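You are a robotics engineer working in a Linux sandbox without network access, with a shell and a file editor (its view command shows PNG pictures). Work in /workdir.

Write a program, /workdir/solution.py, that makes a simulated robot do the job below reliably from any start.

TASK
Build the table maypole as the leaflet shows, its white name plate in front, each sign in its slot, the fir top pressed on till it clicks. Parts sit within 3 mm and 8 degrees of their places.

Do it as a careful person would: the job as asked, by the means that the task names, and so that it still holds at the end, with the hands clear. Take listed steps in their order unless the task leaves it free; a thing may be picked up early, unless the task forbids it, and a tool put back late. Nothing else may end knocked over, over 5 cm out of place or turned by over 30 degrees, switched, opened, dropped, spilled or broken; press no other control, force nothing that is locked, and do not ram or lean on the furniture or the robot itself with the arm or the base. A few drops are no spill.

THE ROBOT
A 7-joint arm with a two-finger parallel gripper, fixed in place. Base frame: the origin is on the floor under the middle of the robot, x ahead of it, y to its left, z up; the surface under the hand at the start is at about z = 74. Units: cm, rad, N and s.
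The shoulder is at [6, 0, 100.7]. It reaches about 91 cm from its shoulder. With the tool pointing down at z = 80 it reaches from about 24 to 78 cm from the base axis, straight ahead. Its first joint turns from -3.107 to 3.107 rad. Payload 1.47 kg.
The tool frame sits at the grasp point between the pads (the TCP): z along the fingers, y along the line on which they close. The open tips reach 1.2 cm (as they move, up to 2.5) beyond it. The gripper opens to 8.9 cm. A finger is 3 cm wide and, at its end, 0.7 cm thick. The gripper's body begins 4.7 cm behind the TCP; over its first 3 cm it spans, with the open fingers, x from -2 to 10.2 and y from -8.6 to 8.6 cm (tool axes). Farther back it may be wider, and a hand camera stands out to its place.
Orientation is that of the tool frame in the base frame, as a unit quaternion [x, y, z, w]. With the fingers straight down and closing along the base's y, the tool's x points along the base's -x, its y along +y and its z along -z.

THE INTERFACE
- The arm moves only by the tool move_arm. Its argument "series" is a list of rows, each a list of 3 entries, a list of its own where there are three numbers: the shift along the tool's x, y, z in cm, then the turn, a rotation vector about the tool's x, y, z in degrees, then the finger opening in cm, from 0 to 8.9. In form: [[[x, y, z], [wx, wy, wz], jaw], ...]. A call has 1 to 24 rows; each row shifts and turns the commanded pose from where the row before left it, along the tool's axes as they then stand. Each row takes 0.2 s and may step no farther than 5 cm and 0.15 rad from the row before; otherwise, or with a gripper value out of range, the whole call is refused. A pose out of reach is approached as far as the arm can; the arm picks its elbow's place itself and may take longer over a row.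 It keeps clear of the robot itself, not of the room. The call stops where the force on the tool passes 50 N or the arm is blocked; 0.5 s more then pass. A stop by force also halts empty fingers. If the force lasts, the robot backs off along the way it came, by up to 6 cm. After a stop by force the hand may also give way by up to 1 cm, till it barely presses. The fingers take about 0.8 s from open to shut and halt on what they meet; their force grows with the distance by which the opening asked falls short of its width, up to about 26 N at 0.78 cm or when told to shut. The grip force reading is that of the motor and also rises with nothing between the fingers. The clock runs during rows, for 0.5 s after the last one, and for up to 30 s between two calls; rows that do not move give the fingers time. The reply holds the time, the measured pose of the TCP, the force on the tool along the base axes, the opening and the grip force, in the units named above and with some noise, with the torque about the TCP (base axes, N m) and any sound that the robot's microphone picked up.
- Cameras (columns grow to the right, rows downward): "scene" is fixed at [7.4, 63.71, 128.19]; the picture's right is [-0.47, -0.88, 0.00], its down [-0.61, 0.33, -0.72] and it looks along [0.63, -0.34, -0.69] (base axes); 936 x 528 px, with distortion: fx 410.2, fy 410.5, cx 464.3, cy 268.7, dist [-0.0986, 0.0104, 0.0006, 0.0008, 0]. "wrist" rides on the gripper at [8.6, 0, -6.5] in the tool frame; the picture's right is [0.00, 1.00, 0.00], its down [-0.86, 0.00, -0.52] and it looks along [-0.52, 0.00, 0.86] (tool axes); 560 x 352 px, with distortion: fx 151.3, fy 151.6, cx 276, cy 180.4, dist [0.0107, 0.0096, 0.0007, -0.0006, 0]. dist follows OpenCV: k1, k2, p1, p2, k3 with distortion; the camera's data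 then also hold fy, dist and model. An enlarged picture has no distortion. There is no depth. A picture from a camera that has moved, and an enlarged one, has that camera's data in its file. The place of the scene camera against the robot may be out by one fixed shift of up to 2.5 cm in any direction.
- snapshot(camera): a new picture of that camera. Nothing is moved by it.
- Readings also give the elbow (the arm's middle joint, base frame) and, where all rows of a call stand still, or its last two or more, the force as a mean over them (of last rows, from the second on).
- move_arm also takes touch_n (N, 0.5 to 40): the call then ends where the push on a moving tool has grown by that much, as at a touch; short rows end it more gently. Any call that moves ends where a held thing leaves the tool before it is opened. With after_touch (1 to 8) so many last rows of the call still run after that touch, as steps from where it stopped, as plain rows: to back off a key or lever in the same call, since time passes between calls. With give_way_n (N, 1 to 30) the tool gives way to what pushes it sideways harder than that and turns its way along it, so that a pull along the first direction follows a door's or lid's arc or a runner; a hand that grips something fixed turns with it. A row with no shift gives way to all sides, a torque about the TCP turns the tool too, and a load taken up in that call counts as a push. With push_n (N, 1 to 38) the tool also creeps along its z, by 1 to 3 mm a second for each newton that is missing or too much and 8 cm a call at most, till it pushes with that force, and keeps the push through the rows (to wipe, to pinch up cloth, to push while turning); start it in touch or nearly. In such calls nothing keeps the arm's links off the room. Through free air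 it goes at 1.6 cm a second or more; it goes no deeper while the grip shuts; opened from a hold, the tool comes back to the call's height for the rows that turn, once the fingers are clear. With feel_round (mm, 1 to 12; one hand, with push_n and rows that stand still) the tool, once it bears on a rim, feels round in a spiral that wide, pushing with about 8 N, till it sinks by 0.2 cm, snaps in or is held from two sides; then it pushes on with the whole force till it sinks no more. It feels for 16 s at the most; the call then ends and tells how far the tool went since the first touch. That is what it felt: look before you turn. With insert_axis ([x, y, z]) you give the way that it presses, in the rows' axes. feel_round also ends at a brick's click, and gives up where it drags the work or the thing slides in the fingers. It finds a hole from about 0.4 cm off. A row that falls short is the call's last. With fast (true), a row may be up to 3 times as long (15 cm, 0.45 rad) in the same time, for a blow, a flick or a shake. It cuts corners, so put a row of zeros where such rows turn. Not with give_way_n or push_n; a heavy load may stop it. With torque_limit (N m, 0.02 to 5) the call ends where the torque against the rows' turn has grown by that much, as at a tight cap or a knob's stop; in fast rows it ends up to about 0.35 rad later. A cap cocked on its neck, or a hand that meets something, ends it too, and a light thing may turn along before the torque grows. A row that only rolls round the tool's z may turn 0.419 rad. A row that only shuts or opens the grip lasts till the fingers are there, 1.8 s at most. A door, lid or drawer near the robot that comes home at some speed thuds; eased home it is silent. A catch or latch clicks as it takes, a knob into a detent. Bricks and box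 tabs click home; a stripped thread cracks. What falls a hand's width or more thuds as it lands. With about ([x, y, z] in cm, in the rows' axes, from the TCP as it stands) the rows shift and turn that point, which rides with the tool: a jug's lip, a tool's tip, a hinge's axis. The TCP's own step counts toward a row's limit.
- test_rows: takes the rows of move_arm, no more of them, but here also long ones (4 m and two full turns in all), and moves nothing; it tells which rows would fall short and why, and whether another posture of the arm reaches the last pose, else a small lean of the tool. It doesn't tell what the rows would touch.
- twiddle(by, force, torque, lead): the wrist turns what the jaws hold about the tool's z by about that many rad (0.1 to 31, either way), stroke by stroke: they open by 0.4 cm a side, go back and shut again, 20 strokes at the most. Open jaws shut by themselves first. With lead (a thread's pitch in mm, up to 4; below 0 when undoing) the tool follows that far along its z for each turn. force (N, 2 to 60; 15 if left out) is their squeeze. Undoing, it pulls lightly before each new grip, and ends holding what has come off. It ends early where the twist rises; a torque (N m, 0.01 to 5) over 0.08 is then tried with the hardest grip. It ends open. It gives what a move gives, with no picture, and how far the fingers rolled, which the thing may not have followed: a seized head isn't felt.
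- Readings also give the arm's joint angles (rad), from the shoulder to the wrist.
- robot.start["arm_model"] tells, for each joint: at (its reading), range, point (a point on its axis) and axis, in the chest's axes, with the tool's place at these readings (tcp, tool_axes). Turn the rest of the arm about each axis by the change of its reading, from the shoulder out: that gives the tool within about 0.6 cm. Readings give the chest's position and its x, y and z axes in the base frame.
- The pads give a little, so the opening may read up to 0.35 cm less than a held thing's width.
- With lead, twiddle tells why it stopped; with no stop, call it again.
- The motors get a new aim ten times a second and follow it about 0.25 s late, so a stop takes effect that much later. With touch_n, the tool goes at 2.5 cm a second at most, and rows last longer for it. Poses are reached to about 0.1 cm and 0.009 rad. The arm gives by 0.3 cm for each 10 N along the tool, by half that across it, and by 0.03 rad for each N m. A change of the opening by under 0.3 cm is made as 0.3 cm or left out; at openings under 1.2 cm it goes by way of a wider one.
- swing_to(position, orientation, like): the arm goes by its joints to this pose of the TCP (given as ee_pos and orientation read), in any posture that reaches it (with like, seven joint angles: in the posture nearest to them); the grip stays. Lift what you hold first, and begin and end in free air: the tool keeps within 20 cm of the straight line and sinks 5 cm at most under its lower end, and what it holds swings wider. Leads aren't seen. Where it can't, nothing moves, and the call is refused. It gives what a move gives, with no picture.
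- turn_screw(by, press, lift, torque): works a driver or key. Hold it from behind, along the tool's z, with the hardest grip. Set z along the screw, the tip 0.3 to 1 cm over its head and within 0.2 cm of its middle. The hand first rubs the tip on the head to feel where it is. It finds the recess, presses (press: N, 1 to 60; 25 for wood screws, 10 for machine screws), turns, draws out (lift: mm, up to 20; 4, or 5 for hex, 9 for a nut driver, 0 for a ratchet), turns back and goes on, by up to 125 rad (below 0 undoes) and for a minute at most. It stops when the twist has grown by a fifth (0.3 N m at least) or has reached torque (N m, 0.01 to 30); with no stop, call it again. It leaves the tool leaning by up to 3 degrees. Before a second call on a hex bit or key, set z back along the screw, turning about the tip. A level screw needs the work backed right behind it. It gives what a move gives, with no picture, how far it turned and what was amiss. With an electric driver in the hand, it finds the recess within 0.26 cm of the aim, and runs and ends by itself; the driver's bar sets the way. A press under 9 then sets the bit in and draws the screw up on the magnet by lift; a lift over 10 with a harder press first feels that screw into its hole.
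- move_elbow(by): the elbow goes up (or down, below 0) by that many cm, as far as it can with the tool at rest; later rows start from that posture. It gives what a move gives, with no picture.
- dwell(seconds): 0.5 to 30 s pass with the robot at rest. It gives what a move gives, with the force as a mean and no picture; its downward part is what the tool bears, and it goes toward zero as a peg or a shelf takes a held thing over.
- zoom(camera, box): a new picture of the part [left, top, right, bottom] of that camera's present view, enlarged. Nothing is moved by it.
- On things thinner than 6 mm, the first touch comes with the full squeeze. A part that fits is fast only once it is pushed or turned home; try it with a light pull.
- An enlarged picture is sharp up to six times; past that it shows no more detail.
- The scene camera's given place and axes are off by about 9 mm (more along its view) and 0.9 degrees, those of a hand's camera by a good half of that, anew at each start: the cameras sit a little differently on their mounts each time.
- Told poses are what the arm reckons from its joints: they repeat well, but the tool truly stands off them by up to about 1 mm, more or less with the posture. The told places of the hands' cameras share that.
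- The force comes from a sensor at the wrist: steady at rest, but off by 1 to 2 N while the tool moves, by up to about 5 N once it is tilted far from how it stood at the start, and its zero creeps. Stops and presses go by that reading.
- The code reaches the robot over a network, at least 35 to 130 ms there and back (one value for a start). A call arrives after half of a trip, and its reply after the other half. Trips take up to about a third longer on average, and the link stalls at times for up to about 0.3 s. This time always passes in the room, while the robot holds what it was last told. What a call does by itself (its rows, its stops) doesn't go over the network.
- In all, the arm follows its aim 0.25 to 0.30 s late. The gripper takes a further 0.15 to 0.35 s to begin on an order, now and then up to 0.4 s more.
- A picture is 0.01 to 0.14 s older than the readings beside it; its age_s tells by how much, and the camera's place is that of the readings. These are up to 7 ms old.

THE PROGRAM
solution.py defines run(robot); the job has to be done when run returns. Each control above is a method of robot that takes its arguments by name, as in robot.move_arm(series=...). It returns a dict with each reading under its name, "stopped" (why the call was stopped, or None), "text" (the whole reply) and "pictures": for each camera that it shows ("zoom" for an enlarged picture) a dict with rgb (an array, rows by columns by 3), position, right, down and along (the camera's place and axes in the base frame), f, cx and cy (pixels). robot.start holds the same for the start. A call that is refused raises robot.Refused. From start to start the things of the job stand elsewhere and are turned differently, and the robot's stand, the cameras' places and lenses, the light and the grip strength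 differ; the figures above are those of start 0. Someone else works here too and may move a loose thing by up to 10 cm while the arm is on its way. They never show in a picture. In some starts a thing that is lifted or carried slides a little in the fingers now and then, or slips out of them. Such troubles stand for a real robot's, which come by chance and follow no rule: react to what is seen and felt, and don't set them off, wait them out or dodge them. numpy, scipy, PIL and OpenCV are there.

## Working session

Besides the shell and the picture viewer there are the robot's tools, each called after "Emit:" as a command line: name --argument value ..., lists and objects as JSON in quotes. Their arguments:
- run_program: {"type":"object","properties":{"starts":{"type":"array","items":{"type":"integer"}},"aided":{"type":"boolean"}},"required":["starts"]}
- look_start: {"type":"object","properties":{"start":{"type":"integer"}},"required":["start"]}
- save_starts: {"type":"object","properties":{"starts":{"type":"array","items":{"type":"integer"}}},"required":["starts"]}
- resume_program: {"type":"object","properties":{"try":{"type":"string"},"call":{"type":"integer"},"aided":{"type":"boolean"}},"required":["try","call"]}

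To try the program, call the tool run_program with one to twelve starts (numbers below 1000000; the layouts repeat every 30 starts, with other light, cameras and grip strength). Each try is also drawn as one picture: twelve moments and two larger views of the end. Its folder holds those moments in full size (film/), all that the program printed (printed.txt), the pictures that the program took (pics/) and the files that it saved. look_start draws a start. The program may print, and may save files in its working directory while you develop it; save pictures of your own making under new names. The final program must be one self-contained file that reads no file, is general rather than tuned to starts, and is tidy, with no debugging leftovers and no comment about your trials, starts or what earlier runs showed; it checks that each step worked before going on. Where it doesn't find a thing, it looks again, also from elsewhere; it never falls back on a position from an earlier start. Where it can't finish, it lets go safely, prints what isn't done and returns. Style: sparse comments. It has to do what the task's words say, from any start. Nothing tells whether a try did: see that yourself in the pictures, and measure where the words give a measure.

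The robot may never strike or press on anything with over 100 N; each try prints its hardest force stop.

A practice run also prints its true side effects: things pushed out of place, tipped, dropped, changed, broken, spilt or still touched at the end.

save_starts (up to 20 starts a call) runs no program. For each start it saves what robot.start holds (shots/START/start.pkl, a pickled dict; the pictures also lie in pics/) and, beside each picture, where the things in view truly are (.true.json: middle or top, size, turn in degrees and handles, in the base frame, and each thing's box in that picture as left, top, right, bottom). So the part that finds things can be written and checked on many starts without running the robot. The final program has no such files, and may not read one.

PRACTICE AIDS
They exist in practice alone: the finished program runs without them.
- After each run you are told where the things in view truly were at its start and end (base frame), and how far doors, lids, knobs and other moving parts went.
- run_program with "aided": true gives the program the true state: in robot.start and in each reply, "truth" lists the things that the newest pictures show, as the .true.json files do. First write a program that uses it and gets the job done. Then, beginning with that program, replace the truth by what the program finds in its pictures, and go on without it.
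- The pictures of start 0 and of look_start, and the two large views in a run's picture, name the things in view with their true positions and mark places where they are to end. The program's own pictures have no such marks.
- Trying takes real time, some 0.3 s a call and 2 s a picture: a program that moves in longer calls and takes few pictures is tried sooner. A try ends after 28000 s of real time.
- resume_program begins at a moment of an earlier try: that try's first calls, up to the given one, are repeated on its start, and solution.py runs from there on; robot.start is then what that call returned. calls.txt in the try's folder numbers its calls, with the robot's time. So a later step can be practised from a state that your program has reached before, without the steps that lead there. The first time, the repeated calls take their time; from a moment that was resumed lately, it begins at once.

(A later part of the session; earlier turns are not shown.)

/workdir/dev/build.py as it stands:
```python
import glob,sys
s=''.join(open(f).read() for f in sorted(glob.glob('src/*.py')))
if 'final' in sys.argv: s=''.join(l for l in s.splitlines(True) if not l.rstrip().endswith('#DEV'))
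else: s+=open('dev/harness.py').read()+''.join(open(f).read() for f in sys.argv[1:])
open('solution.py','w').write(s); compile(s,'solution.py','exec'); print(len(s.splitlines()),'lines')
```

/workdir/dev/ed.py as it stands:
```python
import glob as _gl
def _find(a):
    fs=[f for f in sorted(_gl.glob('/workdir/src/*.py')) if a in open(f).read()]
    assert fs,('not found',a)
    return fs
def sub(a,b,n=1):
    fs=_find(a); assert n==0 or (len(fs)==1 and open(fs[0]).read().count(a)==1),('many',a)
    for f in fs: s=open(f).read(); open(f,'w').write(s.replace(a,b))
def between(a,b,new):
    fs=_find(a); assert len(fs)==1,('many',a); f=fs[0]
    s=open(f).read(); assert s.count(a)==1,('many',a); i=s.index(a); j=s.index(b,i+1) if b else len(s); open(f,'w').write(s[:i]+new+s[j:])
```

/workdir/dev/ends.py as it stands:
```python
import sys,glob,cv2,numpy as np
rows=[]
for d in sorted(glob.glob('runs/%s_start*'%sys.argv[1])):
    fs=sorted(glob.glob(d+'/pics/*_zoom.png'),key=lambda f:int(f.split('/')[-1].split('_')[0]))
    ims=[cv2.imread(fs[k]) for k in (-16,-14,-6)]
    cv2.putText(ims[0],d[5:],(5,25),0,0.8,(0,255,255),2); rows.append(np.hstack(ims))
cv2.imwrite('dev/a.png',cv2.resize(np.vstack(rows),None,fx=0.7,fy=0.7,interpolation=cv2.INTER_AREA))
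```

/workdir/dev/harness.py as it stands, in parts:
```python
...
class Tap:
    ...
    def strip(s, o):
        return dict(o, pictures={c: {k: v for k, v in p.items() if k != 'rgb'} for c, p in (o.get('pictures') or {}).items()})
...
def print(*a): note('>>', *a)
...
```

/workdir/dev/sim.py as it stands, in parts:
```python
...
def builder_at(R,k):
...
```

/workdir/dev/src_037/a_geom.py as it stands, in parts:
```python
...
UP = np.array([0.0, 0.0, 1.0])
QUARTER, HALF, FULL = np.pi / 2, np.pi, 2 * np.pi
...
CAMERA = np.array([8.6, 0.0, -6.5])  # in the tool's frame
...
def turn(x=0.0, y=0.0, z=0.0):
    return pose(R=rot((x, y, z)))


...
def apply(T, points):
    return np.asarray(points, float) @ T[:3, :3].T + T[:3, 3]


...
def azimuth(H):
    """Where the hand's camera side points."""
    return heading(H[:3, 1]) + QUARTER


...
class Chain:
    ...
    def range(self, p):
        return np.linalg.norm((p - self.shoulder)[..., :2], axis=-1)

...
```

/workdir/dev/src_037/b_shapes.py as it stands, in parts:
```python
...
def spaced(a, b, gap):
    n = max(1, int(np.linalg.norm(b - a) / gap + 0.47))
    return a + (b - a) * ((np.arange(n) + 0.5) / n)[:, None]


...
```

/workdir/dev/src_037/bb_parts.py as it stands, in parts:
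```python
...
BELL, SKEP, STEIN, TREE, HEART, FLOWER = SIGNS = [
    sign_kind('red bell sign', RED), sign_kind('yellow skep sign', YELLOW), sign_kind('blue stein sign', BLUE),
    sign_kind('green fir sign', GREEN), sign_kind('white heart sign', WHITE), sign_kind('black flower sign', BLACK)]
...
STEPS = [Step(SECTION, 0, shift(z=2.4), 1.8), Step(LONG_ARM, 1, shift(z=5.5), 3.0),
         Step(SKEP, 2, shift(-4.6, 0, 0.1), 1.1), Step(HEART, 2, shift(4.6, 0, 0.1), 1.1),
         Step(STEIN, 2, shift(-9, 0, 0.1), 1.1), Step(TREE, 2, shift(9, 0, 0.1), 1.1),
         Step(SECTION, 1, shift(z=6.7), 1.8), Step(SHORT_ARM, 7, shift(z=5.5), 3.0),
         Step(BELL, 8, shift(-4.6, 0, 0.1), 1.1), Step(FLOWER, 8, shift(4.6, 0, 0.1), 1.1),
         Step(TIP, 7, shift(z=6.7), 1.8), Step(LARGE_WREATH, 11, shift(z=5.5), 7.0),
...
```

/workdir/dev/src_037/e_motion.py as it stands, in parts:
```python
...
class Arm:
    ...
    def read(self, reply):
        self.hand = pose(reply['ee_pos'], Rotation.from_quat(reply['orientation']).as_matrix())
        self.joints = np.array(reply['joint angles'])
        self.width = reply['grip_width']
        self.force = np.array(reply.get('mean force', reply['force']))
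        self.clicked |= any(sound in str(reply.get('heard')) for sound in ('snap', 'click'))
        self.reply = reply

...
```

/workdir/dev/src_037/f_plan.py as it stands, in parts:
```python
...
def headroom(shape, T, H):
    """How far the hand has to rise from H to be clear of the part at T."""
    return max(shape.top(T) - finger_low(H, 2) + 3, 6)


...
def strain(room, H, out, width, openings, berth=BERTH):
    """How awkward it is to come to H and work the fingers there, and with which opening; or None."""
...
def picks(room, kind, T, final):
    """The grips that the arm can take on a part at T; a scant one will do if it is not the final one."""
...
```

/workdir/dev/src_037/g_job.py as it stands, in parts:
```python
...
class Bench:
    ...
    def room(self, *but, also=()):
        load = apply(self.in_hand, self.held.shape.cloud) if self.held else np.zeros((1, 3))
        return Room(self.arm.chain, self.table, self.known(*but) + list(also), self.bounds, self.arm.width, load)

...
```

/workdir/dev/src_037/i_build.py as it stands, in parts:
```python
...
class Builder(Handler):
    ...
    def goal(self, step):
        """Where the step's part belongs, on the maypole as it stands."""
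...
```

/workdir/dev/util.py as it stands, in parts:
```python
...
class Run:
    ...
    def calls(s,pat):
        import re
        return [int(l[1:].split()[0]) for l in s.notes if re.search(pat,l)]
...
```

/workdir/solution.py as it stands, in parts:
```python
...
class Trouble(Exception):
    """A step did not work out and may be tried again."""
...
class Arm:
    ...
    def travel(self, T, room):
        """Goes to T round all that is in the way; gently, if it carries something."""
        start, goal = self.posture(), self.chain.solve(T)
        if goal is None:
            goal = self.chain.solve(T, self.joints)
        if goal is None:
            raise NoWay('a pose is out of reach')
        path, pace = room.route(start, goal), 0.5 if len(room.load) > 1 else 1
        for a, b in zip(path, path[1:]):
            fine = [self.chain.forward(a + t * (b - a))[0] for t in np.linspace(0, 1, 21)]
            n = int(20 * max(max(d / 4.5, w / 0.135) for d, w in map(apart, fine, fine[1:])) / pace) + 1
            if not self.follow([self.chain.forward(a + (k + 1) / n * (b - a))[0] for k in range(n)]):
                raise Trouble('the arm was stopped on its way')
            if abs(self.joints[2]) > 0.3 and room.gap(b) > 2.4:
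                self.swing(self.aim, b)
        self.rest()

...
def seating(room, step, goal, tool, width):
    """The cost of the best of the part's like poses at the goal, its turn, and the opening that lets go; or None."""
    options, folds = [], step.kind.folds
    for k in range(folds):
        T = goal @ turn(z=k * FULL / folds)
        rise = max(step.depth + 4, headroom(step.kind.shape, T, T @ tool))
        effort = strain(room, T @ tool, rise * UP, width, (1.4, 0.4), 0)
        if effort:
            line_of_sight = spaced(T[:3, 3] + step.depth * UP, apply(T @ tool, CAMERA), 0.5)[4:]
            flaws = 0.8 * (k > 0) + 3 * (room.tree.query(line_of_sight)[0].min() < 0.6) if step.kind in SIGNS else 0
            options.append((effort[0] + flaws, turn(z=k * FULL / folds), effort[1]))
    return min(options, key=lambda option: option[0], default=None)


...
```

View /workdir/dev/a.png

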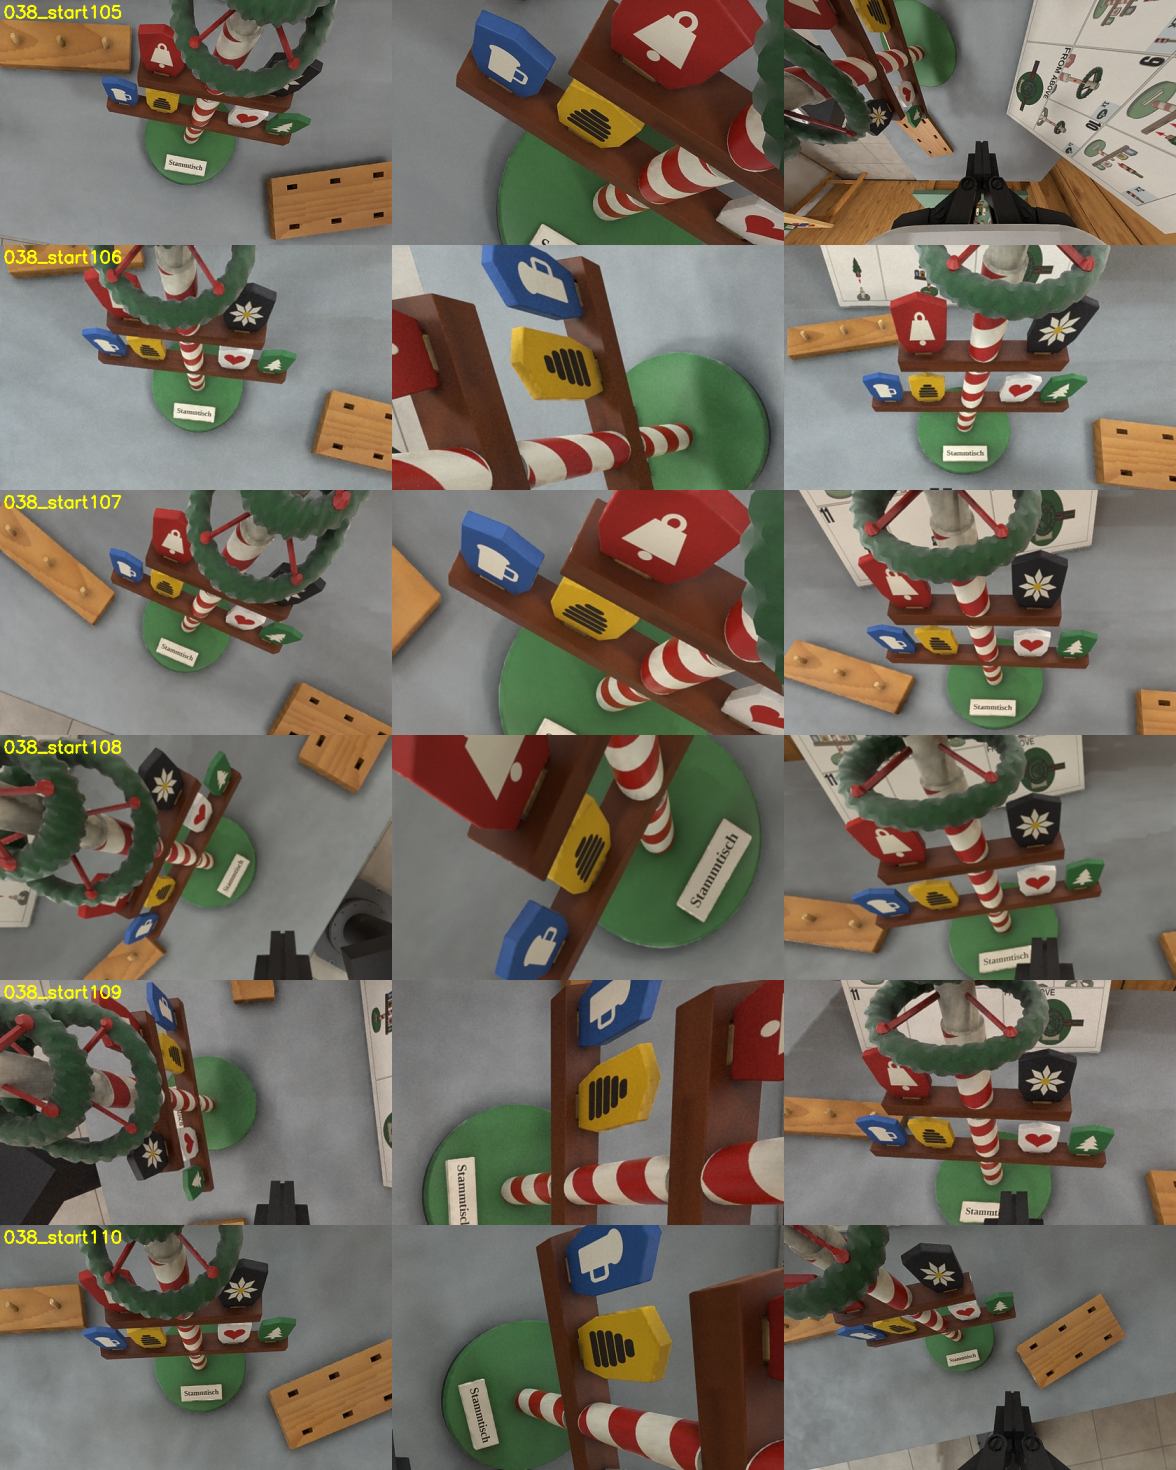

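Emit:
run_program --starts '[111,112,113,114,115,116]'

```text
start 111: the program ran to its end; ended at 1425 s after 989 calls; force stops 0; side effects: none; picture: runs/039_start111/film.png
truly, at the start (base frame, cm): striped pole section middle [13.8, 66.8, 78.2], turned 9.0 degrees; long cross arm middle [5.9, 60.0, 74.6], turned -17.0 degrees; striped pole section middle [40.6, 60.1, 78.2], turned -168.0 degrees; short cross arm middle [29.1, 50.1, 74.6], turned 5.0 degrees; striped pole tip middle [28.8, 69.1, 81.4], turned -58.0 degrees; blue stein sign middle [58.6, 19.1, 77.0], turned -36.0 degrees; yellow skep sign middle [49.4, 17.9, 77.0], turned -36.0 degrees; white heart sign middle [64.1, 15.1, 77.0], turned -36.0 degrees; green fir sign middle [60.4, 10.0, 77.0], turned -36.0 degrees; red bell sign middle [54.9, 13.9, 77.0], turned -36.0 degrees; black flower sign middle [53.1, 23.1, 77.0], turned -36.0 degrees; large wreath middle [58.5, 39.5, 75.4], turned -69.0 degrees; small wreath middle [80.3, 19.8, 75.4], turned -83.0 degrees; little fir top middle [75.2, 33.7, 76.8], turned -27.0 degrees; maypole foot middle [41.0, 42.4, 76.1], turned -45.0 degrees; sign holder middle [56.7, 16.5, 74.8], turned -36.0 degrees
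truly, at the end (base frame, cm): striped pole section middle [41.0, 42.4, 87.3], turned -45.0 degrees; long cross arm middle [41.1, 42.4, 82.5], turned -45.0 degrees; striped pole section middle [41.0, 42.4, 80.6], turned 135.0 degrees; short cross arm middle [41.0, 42.4, 89.2], turned -45.0 degrees; striped pole tip middle [41.0, 42.4, 96.0], turned -45.0 degrees; blue stein sign middle [34.7, 48.8, 84.5], turned -44.0 degrees; yellow skep sign middle [37.8, 45.7, 84.5], turned -45.0 degrees; white heart sign middle [44.3, 39.1, 84.5], turned -46.0 degrees; green fir sign middle [47.4, 36.0, 84.5], turned -45.0 degrees; red bell sign middle [37.8, 45.6, 91.2], turned -45.0 degrees; black flower sign middle [44.3, 39.1, 91.2], turned -45.0 degrees; large wreath middle [41.0, 42.4, 96.7], turned -45.0 degrees; small wreath middle [41.0, 42.5, 99.5], turned -45.0 degrees; little fir top middle [41.0, 42.4, 103.8], turned 0.0 degrees
The maypole is built.

start 112: the program ran to its end; ended at 1615 s after 1145 calls; force stops 0; side effects: none; picture: runs/039_start112/film.png
truly, at the start (base frame, cm): striped pole section middle [13.7, 59.5, 79.4], turned 34.0 degrees; long cross arm middle [27.2, 56.5, 74.6], turned 45.0 degrees; striped pole section middle [30.3, 67.2, 75.1], turned 32.0 degrees; short cross arm middle [12.0, 61.0, 74.6], turned -62.0 degrees; striped pole tip middle [33.1, 74.7, 81.4], turned -52.0 degrees; blue stein sign middle [54.8, 23.2, 77.0], turned -44.0 degrees; yellow skep sign middle [45.4, 23.3, 77.0], turned -44.0 degrees; white heart sign middle [59.7, 18.5, 77.0], turned -44.0 degrees; green fir sign middle [55.3, 13.9, 77.0], turned -44.0 degrees; red bell sign middle [50.3, 18.6, 77.0], turned -44.0 degrees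; black flower sign middle [49.8, 27.9, 77.0], turned -44.0 degrees; large wreath middle [59.9, 40.2, 75.4], turned 48.0 degrees; small wreath middle [48.3, 38.3, 75.4], turned -33.0 degrees; little fir top middle [61.0, 28.3, 76.8], turned -74.0 degrees; maypole foot middle [41.0, 49.5, 76.1], turned -45.0 degrees
truly, at the end (base frame, cm): striped pole section middle [41.0, 49.5, 87.3], turned 45.0 degrees; long cross arm middle [41.0, 49.6, 82.5], turned 135.0 degrees; striped pole section middle [41.0, 49.5, 80.6], turned -135.0 degrees; short cross arm middle [41.1, 49.5, 89.2], turned -45.0 degrees; striped pole tip middle [41.1, 49.5, 96.0], turned -45.0 degrees; blue stein sign middle [34.7, 55.9, 84.5], turned -45.0 degrees; yellow skep sign middle [37.7, 52.8, 84.5], turned -45.0 degrees; white heart sign middle [44.2, 46.3, 84.5], turned -45.0 degrees; green fir sign middle [47.3, 43.2, 84.5], turned -45.0 degrees; red bell sign middle [37.8, 52.7, 91.2], turned -45.0 degrees; black flower sign middle [44.3, 46.3, 91.2], turned -45.0 degrees; large wreath middle [41.1, 49.6, 96.7], turned 45.0 degrees; small wreath middle [41.1, 49.5, 99.5], turned -46.0 degrees; little fir top middle [41.1, 49.5, 103.8], turned -45.0 degrees
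Trying again: the pole section is not in the fingers as it should be
Trying again: the pole section slid in the fingers
The maypole is built.

start 113: the program ran to its end; ended at 1622 s after 1100 calls; force stops 0; side effects: none; picture: runs/039_start113/film.png
truly, at the start (base frame, cm): striped pole section middle [6.4, 57.6, 78.2], turned 35.0 degrees; long cross arm middle [17.9, 49.3, 74.6], turned 36.0 degrees; striped pole section middle [24.7, 79.1, 78.2], turned -153.0 degrees; short cross arm middle [14.2, 67.2, 74.6], turned -50.0 degrees; striped pole tip middle [26.3, 64.1, 81.4], turned -44.0 degrees; blue stein sign middle [50.4, 27.9, 77.0], turned -76.0 degrees; yellow skep sign middle [42.6, 33.0, 77.0], turned -76.0 degrees; white heart sign middle [52.0, 21.3, 77.0], turned -76.0 degrees; green fir sign middle [45.8, 19.8, 77.0], turned -76.0 degrees; red bell sign middle [44.2, 26.4, 77.0], turned -76.0 degrees; black flower sign middle [48.8, 34.5, 77.0], turned -76.0 degrees; large wreath middle [25.1, 31.2, 75.4], turned -16.0 degrees; small wreath middle [50.1, 46.2, 75.4], turned -107.0 degrees; little fir top middle [62.9, 33.8, 75.3], turned 18.0 degrees
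truly, at the end (base frame, cm): striped pole section middle [34.0, 42.5, 87.3], turned -45.0 degrees; long cross arm middle [33.9, 42.5, 82.5], turned 135.0 degrees; striped pole section middle [33.9, 42.5, 80.6], turned -45.0 degrees; short cross arm middle [33.9, 42.5, 89.2], turned -45.0 degrees; striped pole tip middle [34.0, 42.5, 96.0], turned -45.0 degrees; blue stein sign middle [27.6, 48.8, 84.5], turned -45.0 degrees; yellow skep sign middle [30.7, 45.7, 84.5], turned -44.0 degrees; white heart sign middle [37.2, 39.2, 84.5], turned -45.0 degrees; green fir sign middle [40.2, 36.1, 84.5], turned -45.0 degrees; red bell sign middle [30.7, 45.8, 91.2], turned -44.0 degrees; black flower sign middle [37.2, 39.3, 91.2], turned -45.0 degrees; large wreath middle [34.0, 42.5, 96.7], turned -46.0 degrees; small wreath middle [34.0, 42.5, 99.5], turned -135.0 degrees; little fir top middle [34.0, 42.5, 103.8], turned -78.0 degrees
Trying again: the arm was stopped on its way
The maypole is built.

start 114: the program ran to its end; ended at 1447 s after 1108 calls; force stops 0; side effects: none; picture: runs/039_start114/film.png
truly, at the start (base frame, cm): striped pole section middle [45.8, 44.7, 78.2], turned 121.0 degrees; long cross arm middle [27.9, 38.2, 74.6], turned 53.0 degrees; striped pole section middle [20.9, 40.8, 78.2], turned -86.0 degrees; short cross arm middle [17.2, 44.6, 74.6], turned 49.0 degrees; striped pole tip middle [23.2, 63.8, 81.4], turned -60.0 degrees; blue stein sign middle [57.6, 9.0, 77.0], turned -43.0 degrees; yellow skep sign middle [48.3, 9.0, 77.0], turned -43.0 degrees; white heart sign middle [62.6, 4.4, 77.0], turned -43.0 degrees; green fir sign middle [58.2, -0.3, 77.0], turned -43.0 degrees; red bell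 sign middle [53.2, 4.4, 77.0], turned -43.0 degrees; black flower sign middle [52.6, 13.7, 77.0], turned -43.0 degrees; large wreath middle [61.3, 28.9, 75.4], turned -94.0 degrees; small wreath middle [37.5, 17.4, 75.4], turned 45.0 degrees; little fir top middle [71.6, 13.2, 75.3], turned -38.0 degrees; maypole foot middle [41.0, 35.4, 76.1], turned -45.0 degrees
truly, at the end (base frame, cm): striped pole section middle [41.0, 35.3, 87.3], turned 135.0 degrees; long cross arm middle [41.0, 35.4, 82.5], turned -46.0 degrees; striped pole section middle [41.0, 35.3, 80.6], turned -135.0 degrees; short cross arm middle [41.0, 35.3, 89.2], turned 135.0 degrees; striped pole tip middle [41.1, 35.3, 96.0], turned -45.0 degrees; blue stein sign middle [34.7, 41.8, 84.5], turned -45.0 degrees; yellow skep sign middle [37.8, 38.6, 84.5], turned -46.0 degrees; white heart sign middle [44.2, 32.0, 84.5], turned -46.0 degrees; green fir sign middle [47.2, 29.0, 84.5], turned -45.0 degrees; red bell sign middle [37.8, 38.5, 91.2], turned -45.0 degrees; black flower sign middle [44.3, 32.1, 91.2], turned -46.0 degrees; large wreath middle [41.1, 35.4, 96.7], turned -46.0 degrees; small wreath middle [41.1, 35.4, 99.5], turned 45.0 degrees; little fir top middle [41.1, 35.3, 103.8], turned -1.0 degrees
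Trying again: the short cross arm is no longer where it was
The maypole is built.

start 115: the program ran to its end; ended at 1395 s after 1025 calls; force stops 0; side effects: none; picture: runs/039_start115/film.png
truly, at the start (base frame, cm): striped pole section middle [60.3, 53.1, 78.2], turned 38.0 degrees; long cross arm middle [39.6, 39.8, 74.6], turned 87.0 degrees; striped pole section middle [32.5, 36.8, 78.2], turned 23.0 degrees; short cross arm middle [46.5, 47.7, 74.6], turned -78.0 degrees; striped pole tip middle [56.1, 45.9, 81.4], turned -85.0 degrees; blue stein sign middle [49.3, -12.3, 77.0], turned -111.0 degrees; yellow skep sign middle [45.8, -3.7, 77.0], turned -111.0 degrees; white heart sign middle [46.8, -18.7, 77.0], turned -111.0 degrees; green fir sign middle [40.9, -16.4, 77.0], turned -111.0 degrees; red bell sign middle [43.3, -10.0, 77.0], turned -111.0 degrees; black flower sign middle [51.7, -6.0, 77.0], turned -111.0 degrees; large wreath middle [68.2, -1.9, 75.4], turned 79.0 degrees; small wreath middle [77.5, -18.9, 75.4], turned 57.0 degrees; little fir top middle [68.2, -26.3, 76.8], turned -70.0 degrees; peg board middle [56.1, 45.9, 75.2], turned -85.0 degrees; maypole foot middle [49.0, 16.0, 76.1], turned -90.0 degrees
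truly, at the end (base frame, cm): striped pole section middle [49.0, 16.0, 80.6], turned 0.0 degrees; long cross arm middle [49.0, 16.0, 82.5], turned 90.0 degrees; striped pole section middle [49.1, 16.0, 87.3], turned 0.0 degrees; short cross arm middle [49.1, 16.0, 89.2], turned -90.0 degrees; striped pole tip middle [49.1, 16.1, 96.0], turned -91.0 degrees; white heart sign middle [49.1, 11.4, 84.5], turned -90.0 degrees; green fir sign middle [49.0, 7.0, 84.5], turned -90.0 degrees; black flower sign middle [49.1, 11.4, 91.2], turned -90.0 degrees; large wreath middle [49.1, 16.1, 96.7], turned 90.0 degrees; small wreath middle [49.1, 16.1, 99.5], turned 90.0 degrees; little fir top middle [49.1, 16.1, 103.8], turned -20.0 degrees
The maypole is built.

start 116: the program ran to its end; ended at 1532 s after 1096 calls; force stops 0; side effects: none; picture: runs/039_start116/film.png
truly, at the start (base frame, cm): striped pole section middle [19.9, 67.6, 78.2], turned -82.0 degrees; long cross arm middle [9.4, 52.4, 74.6], turned -34.0 degrees; striped pole section middle [11.8, 60.5, 78.2], turned -12.0 degrees; short cross arm middle [16.1, 64.2, 74.6], turned -39.0 degrees; striped pole tip middle [16.1, 82.0, 81.4], turned -45.0 degrees; blue stein sign middle [44.4, 26.0, 77.0], turned -37.0 degrees; yellow skep sign middle [35.2, 25.0, 77.0], turned -37.0 degrees; white heart sign middle [49.9, 21.9, 77.0], turned -37.0 degrees; green fir sign middle [46.0, 16.8, 77.0], turned -37.0 degrees; red bell sign middle [40.6, 20.9, 77.0], turned -37.0 degrees; black flower sign middle [39.0, 30.1, 77.0], turned -37.0 degrees; large wreath middle [66.6, 17.8, 75.4], turned 25.0 degrees; small wreath middle [54.1, 40.8, 75.4], turned -32.0 degrees;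 little fir top middle [69.9, 27.9, 76.8], turned -43.0 degrees; sign holder middle [42.5, 23.4, 74.8], turned -37.0 degrees; maypole foot middle [30.4, 53.0, 76.1], turned -45.0 degrees
truly, at the end (base frame, cm): striped pole section middle [30.4, 53.0, 87.3], turned -134.0 degrees; long cross arm middle [30.4, 53.0, 82.5], turned -45.0 degrees; striped pole section middle [30.4, 53.0, 80.6], turned -44.0 degrees; short cross arm middle [30.4, 53.0, 89.2], turned -45.0 degrees; striped pole tip middle [30.5, 53.0, 96.0], turned -45.0 degrees; blue stein sign middle [24.1, 59.3, 84.5], turned -44.0 degrees; yellow skep sign middle [27.2, 56.3, 84.5], turned -44.0 degrees; white heart sign middle [33.7, 49.8, 84.5], turned -46.0 degrees; green fir sign middle [36.8, 46.7, 84.5], turned -44.0 degrees; red bell sign middle [27.2, 56.2, 91.2], turned -45.0 degrees; black flower sign middle [33.7, 49.8, 91.2], turned -44.0 degrees; large wreath middle [30.5, 53.1, 96.7], turned 45.0 degrees; small wreath middle [30.5, 53.0, 99.5], turned -45.0 degrees; little fir top middle [30.5, 53.0, 103.8], turned -6.0 degrees
Trying again: the arm was stopped on its way
The maypole is built.
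```

```bash
cd /workdir && python3 dev/ends.py 039; for s in 038_start106 038_start107 039_start112 039_start113 039_start116; do echo == $s; grep -vE "^[0-9]+ [0-9.]+ s (move_arm|zoom|swing_to|snapshot)$" runs/$s/calls.txt | grep -v "as much as was asked" | cut -c1-170 | head -8; done
```

```text
== 038_start106
== 038_start107
== 039_start112
== 039_start113
== 039_start116
```

View /workdir/dev/a.png

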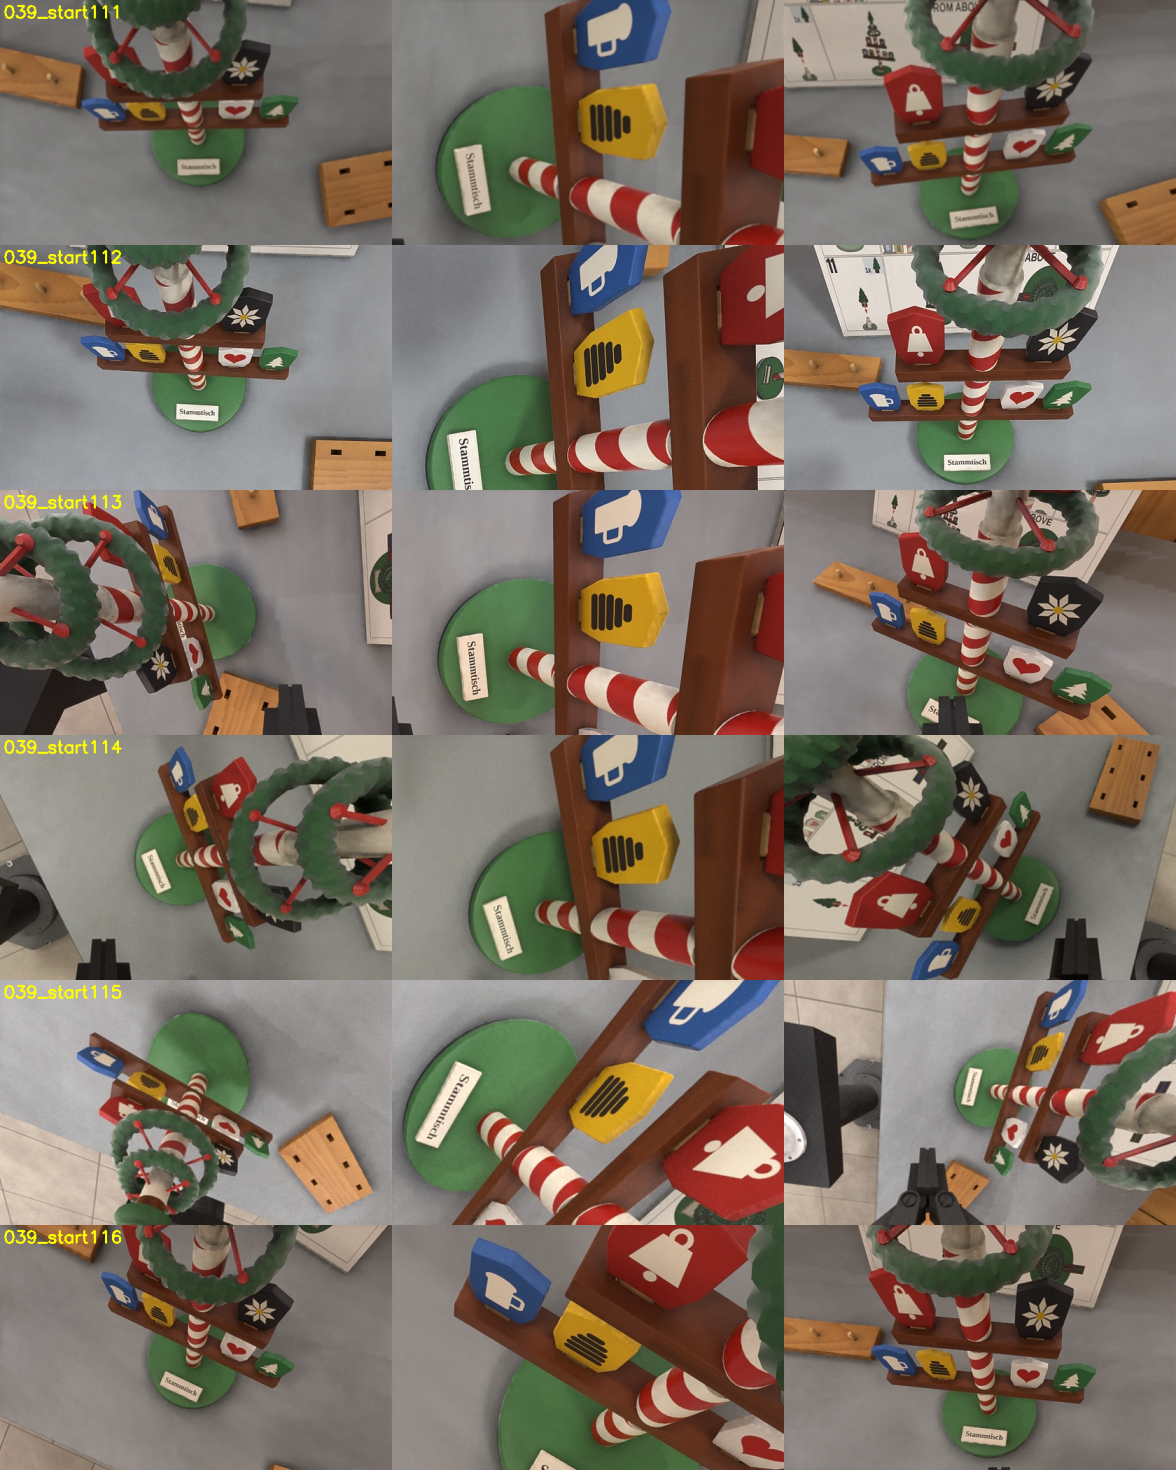

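```bash
cd /workdir && cat > dev/mishaps.py <<'E'
import sys,glob,cv2,numpy as np
rows=[]
for d in sorted(sum((glob.glob('runs/%s_start*'%a) for a in sys.argv[1:]),[])):
    fs=sorted(glob.glob(d+'/pics/*_zoom.png'),key=lambda f:int(f.split('/')[-1].split('_')[0]))
    Z=[int(l.split()[0]) for l in open(d+'/calls.txt') if l.strip().endswith('zoom')]
    pairs=[i for i in range(len(Z)-1) if Z[i+1]==Z[i]+1]
    groups=[]
    for i in pairs:
        if groups and i-groups[-1][-1]<=4: groups[-1].append(i)
        else: groups.append([i])
    print(d,[[Z[i] for i in g] for g in groups[1:]])
    for g in groups[1:]:
        ks=(g[0]-2,g[0]-1,g[0],g[-1]+3)
        ims=[cv2.imread(fs[k]) for k in ks]
        for k,im in zip(ks,ims): cv2.putText(im,'%s %d'%(d[9:],Z[k]),(5,28),0,0.9,(0,255,255),2)
        rows.append(np.hstack(ims))
cv2.imwrite('dev/b.png',cv2.resize(np.vstack(rows),None,fx=0.6,fy=0.6,interpolation=cv2.INTER_AREA))
E
python3 dev/mishaps.py 038 039
```

```text
runs/038_start105 []
runs/038_start106 [[96, 100, 104]]
runs/038_start107 [[766, 770, 774], [852, 856, 860]]
runs/038_start108 []
runs/038_start109 []
runs/038_start110 []
runs/039_start111 []
runs/039_start112 [[162, 166, 170], [200, 204, 208]]
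runs/039_start113 [[935, 941, 946]]
runs/039_start114 [[545, 549, 553]]
runs/039_start115 []
runs/039_start116 [[454, 458, 462]]
```

View /workdir/dev/b.png

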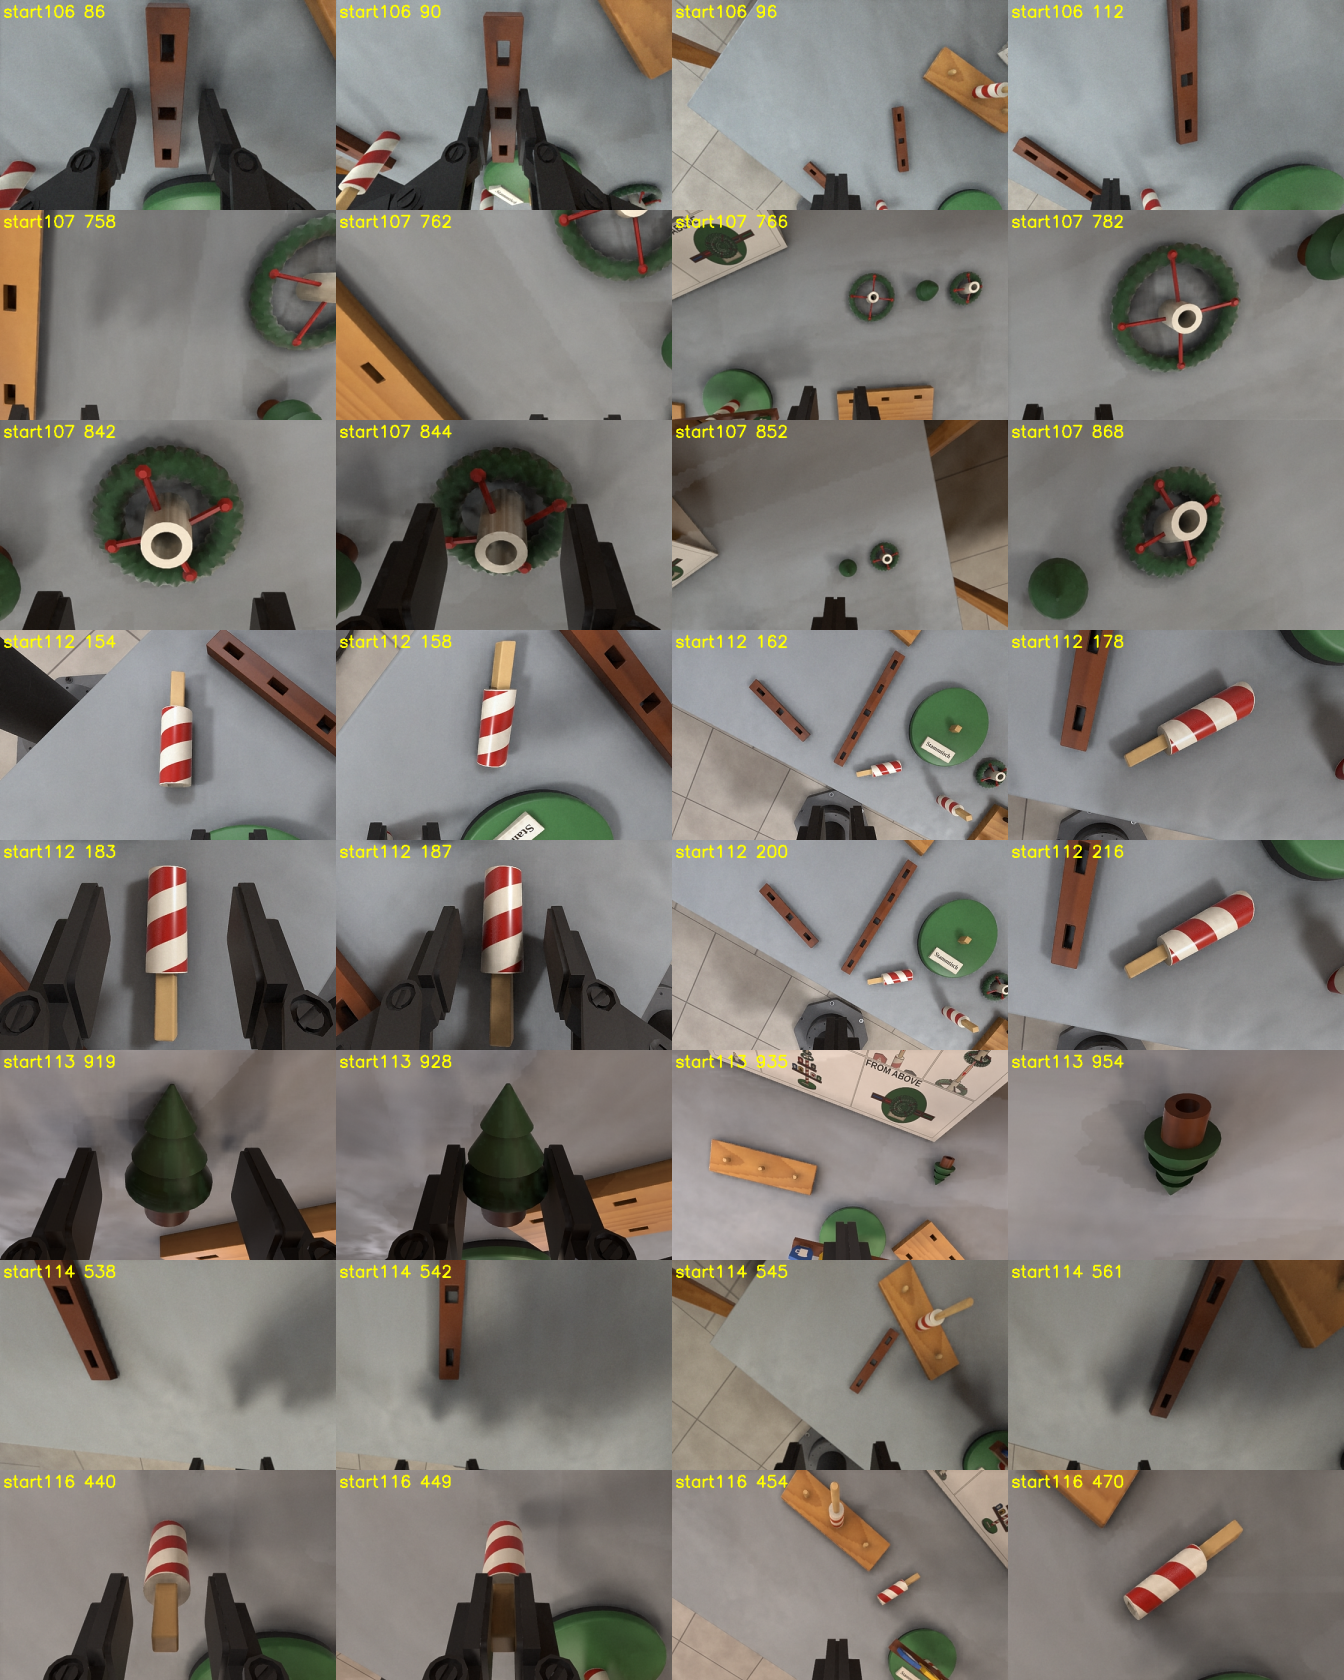

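```bash
cd /workdir && cat > dev/t2.py <<'E'
exec(open('dev/sim.py').read())
src=open('src/f_plan.py').read()
import re
for run in ['037_start74']+[os for os in ('033_start50',)]:
    R=Run(run)
    k=[int(l.split()[0][1:]) for l in R.notes if 'inspect black flower' in l][0]
    k=next(z for z in R.zooms if z>k)
    b=builder_at(R,k); part=next(t for t in b.things if t.kind is FLOWER); step=STEPS[9]; room=b.room(part); goal=b.goal(step)
    print(run,[l for l in R.notes if ' grip ' in l and int(l.split()[0][1:])<k][-1])
    for g in itertools.islice(picks(room,FLOWER,part.pose,True),16):
        out=[]
        for j in range(2):
            T=goal@turn(z=j*HALF); rise=max(step.depth+4,headroom(FLOWER.shape,T,T@g.tool))
            e=strain(room,T@g.tool,rise*UP,g.hold.width,(1.4,0.4),0)
            los=room.tree.query(spaced(T[:3,3]+step.depth*UP,apply(T@g.tool,CAMERA),0.5)[4:])[0].min()<0.6
            out.append((e and round(float(e[0]),2),'hid' if los else ''))
        print('  ',round(g.cost,2),g.hold.width,'yaw',round(np.degrees(azimuth(g.tool))),'tilt',round(np.degrees(np.arccos(-g.tool[2,2]))),out)
E
python3 dev/t2.py
```

```text
037_start74 [645 851s]   grip 2.83 3.4 5.8 tilt -22 yaw -90.0 [0. 0. 6.]
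   2.03 3.4 yaw -90 tilt 22 [(None, ''), (0.0, '')]
   3.42 3.4 yaw 90 tilt 30 [(0.41, ''), (None, '')]
   2.37 3.4 yaw -90 tilt 30 [(None, ''), (0.12, '')]
   2.9 3.4 yaw 90 tilt 37 [(None, ''), (None, '')]
   2.41 3.4 yaw -90 tilt 37 [(None, ''), (0.27, '')]
   3.12 3.4 yaw 90 tilt 45 [(None, ''), (None, '')]
   2.8 3.4 yaw -90 tilt 45 [(None, ''), (0.4, '')]
033_start50 [541 775s]   grip 1.43 3.4 5.8 tilt 0 yaw 270.0 [0. 0. 6.]
   0.63 3.4 yaw 270 tilt 0 [(None, ''), (0.0, '')]
   0.68 3.4 yaw 270 tilt 8 [(None, ''), (0.0, '')]
   1.03 3.4 yaw -90 tilt 15 [(None, ''), (0.0, '')]
   1.48 3.4 yaw -90 tilt 23 [(None, ''), (0.0, '')]
   1.96 3.4 yaw 90 tilt 30 [(0.38, ''), (None, '')]
   1.9 3.4 yaw -90 tilt 30 [(None, ''), (None, '')]
   2.43 3.4 yaw 90 tilt 38 [(None, ''), (None, '')]
   2.26 3.4 yaw -90 tilt 38 [(None, ''), (None, '')]
   2.96 3.4 yaw 90 tilt 45 [(None, ''), (None, '')]
   2.7 3.4 yaw -90 tilt 45 [(None, ''), (None, '')]
   4.05 0.6 yaw 0 tilt 30 [(0.09, ''), (None, 'hid')]
   4.36 0.6 yaw 180 tilt 30 [(0.24, ''), (0.22, '')]
   3.45 3.4 yaw 90 tilt 53 [(None, ''), (None, '')]
   3.44 0.6 yaw 0 tilt 38 [(0.09, ''), (None, 'hid')]
   3.75 0.6 yaw 180 tilt 38 [(0.26, ''), (0.25, '')]
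   3.72 0.6 yaw 180 tilt 45 [(0.29, ''), (0.29, '')]
```

```bash
cd /workdir && python3 - <<'E'
exec(open('dev/ed.py').read())
sub("flaws = 0.8 * (k > 0) + 3 * (room","flaws = 2.5 * (k > 0) + 5 * (room")
sub("raise Trouble('the arm was stopped on its way')","raise Trouble(self.reply['stopped'] or 'the arm fell short on its way')")
E
python3 dev/build.py final && python3 dev/lint.py; cp solution.py dev/final_040.py; diff dev/final_038.py solution.py | grep -c '^>'
```

```text
2218 lines
2
```

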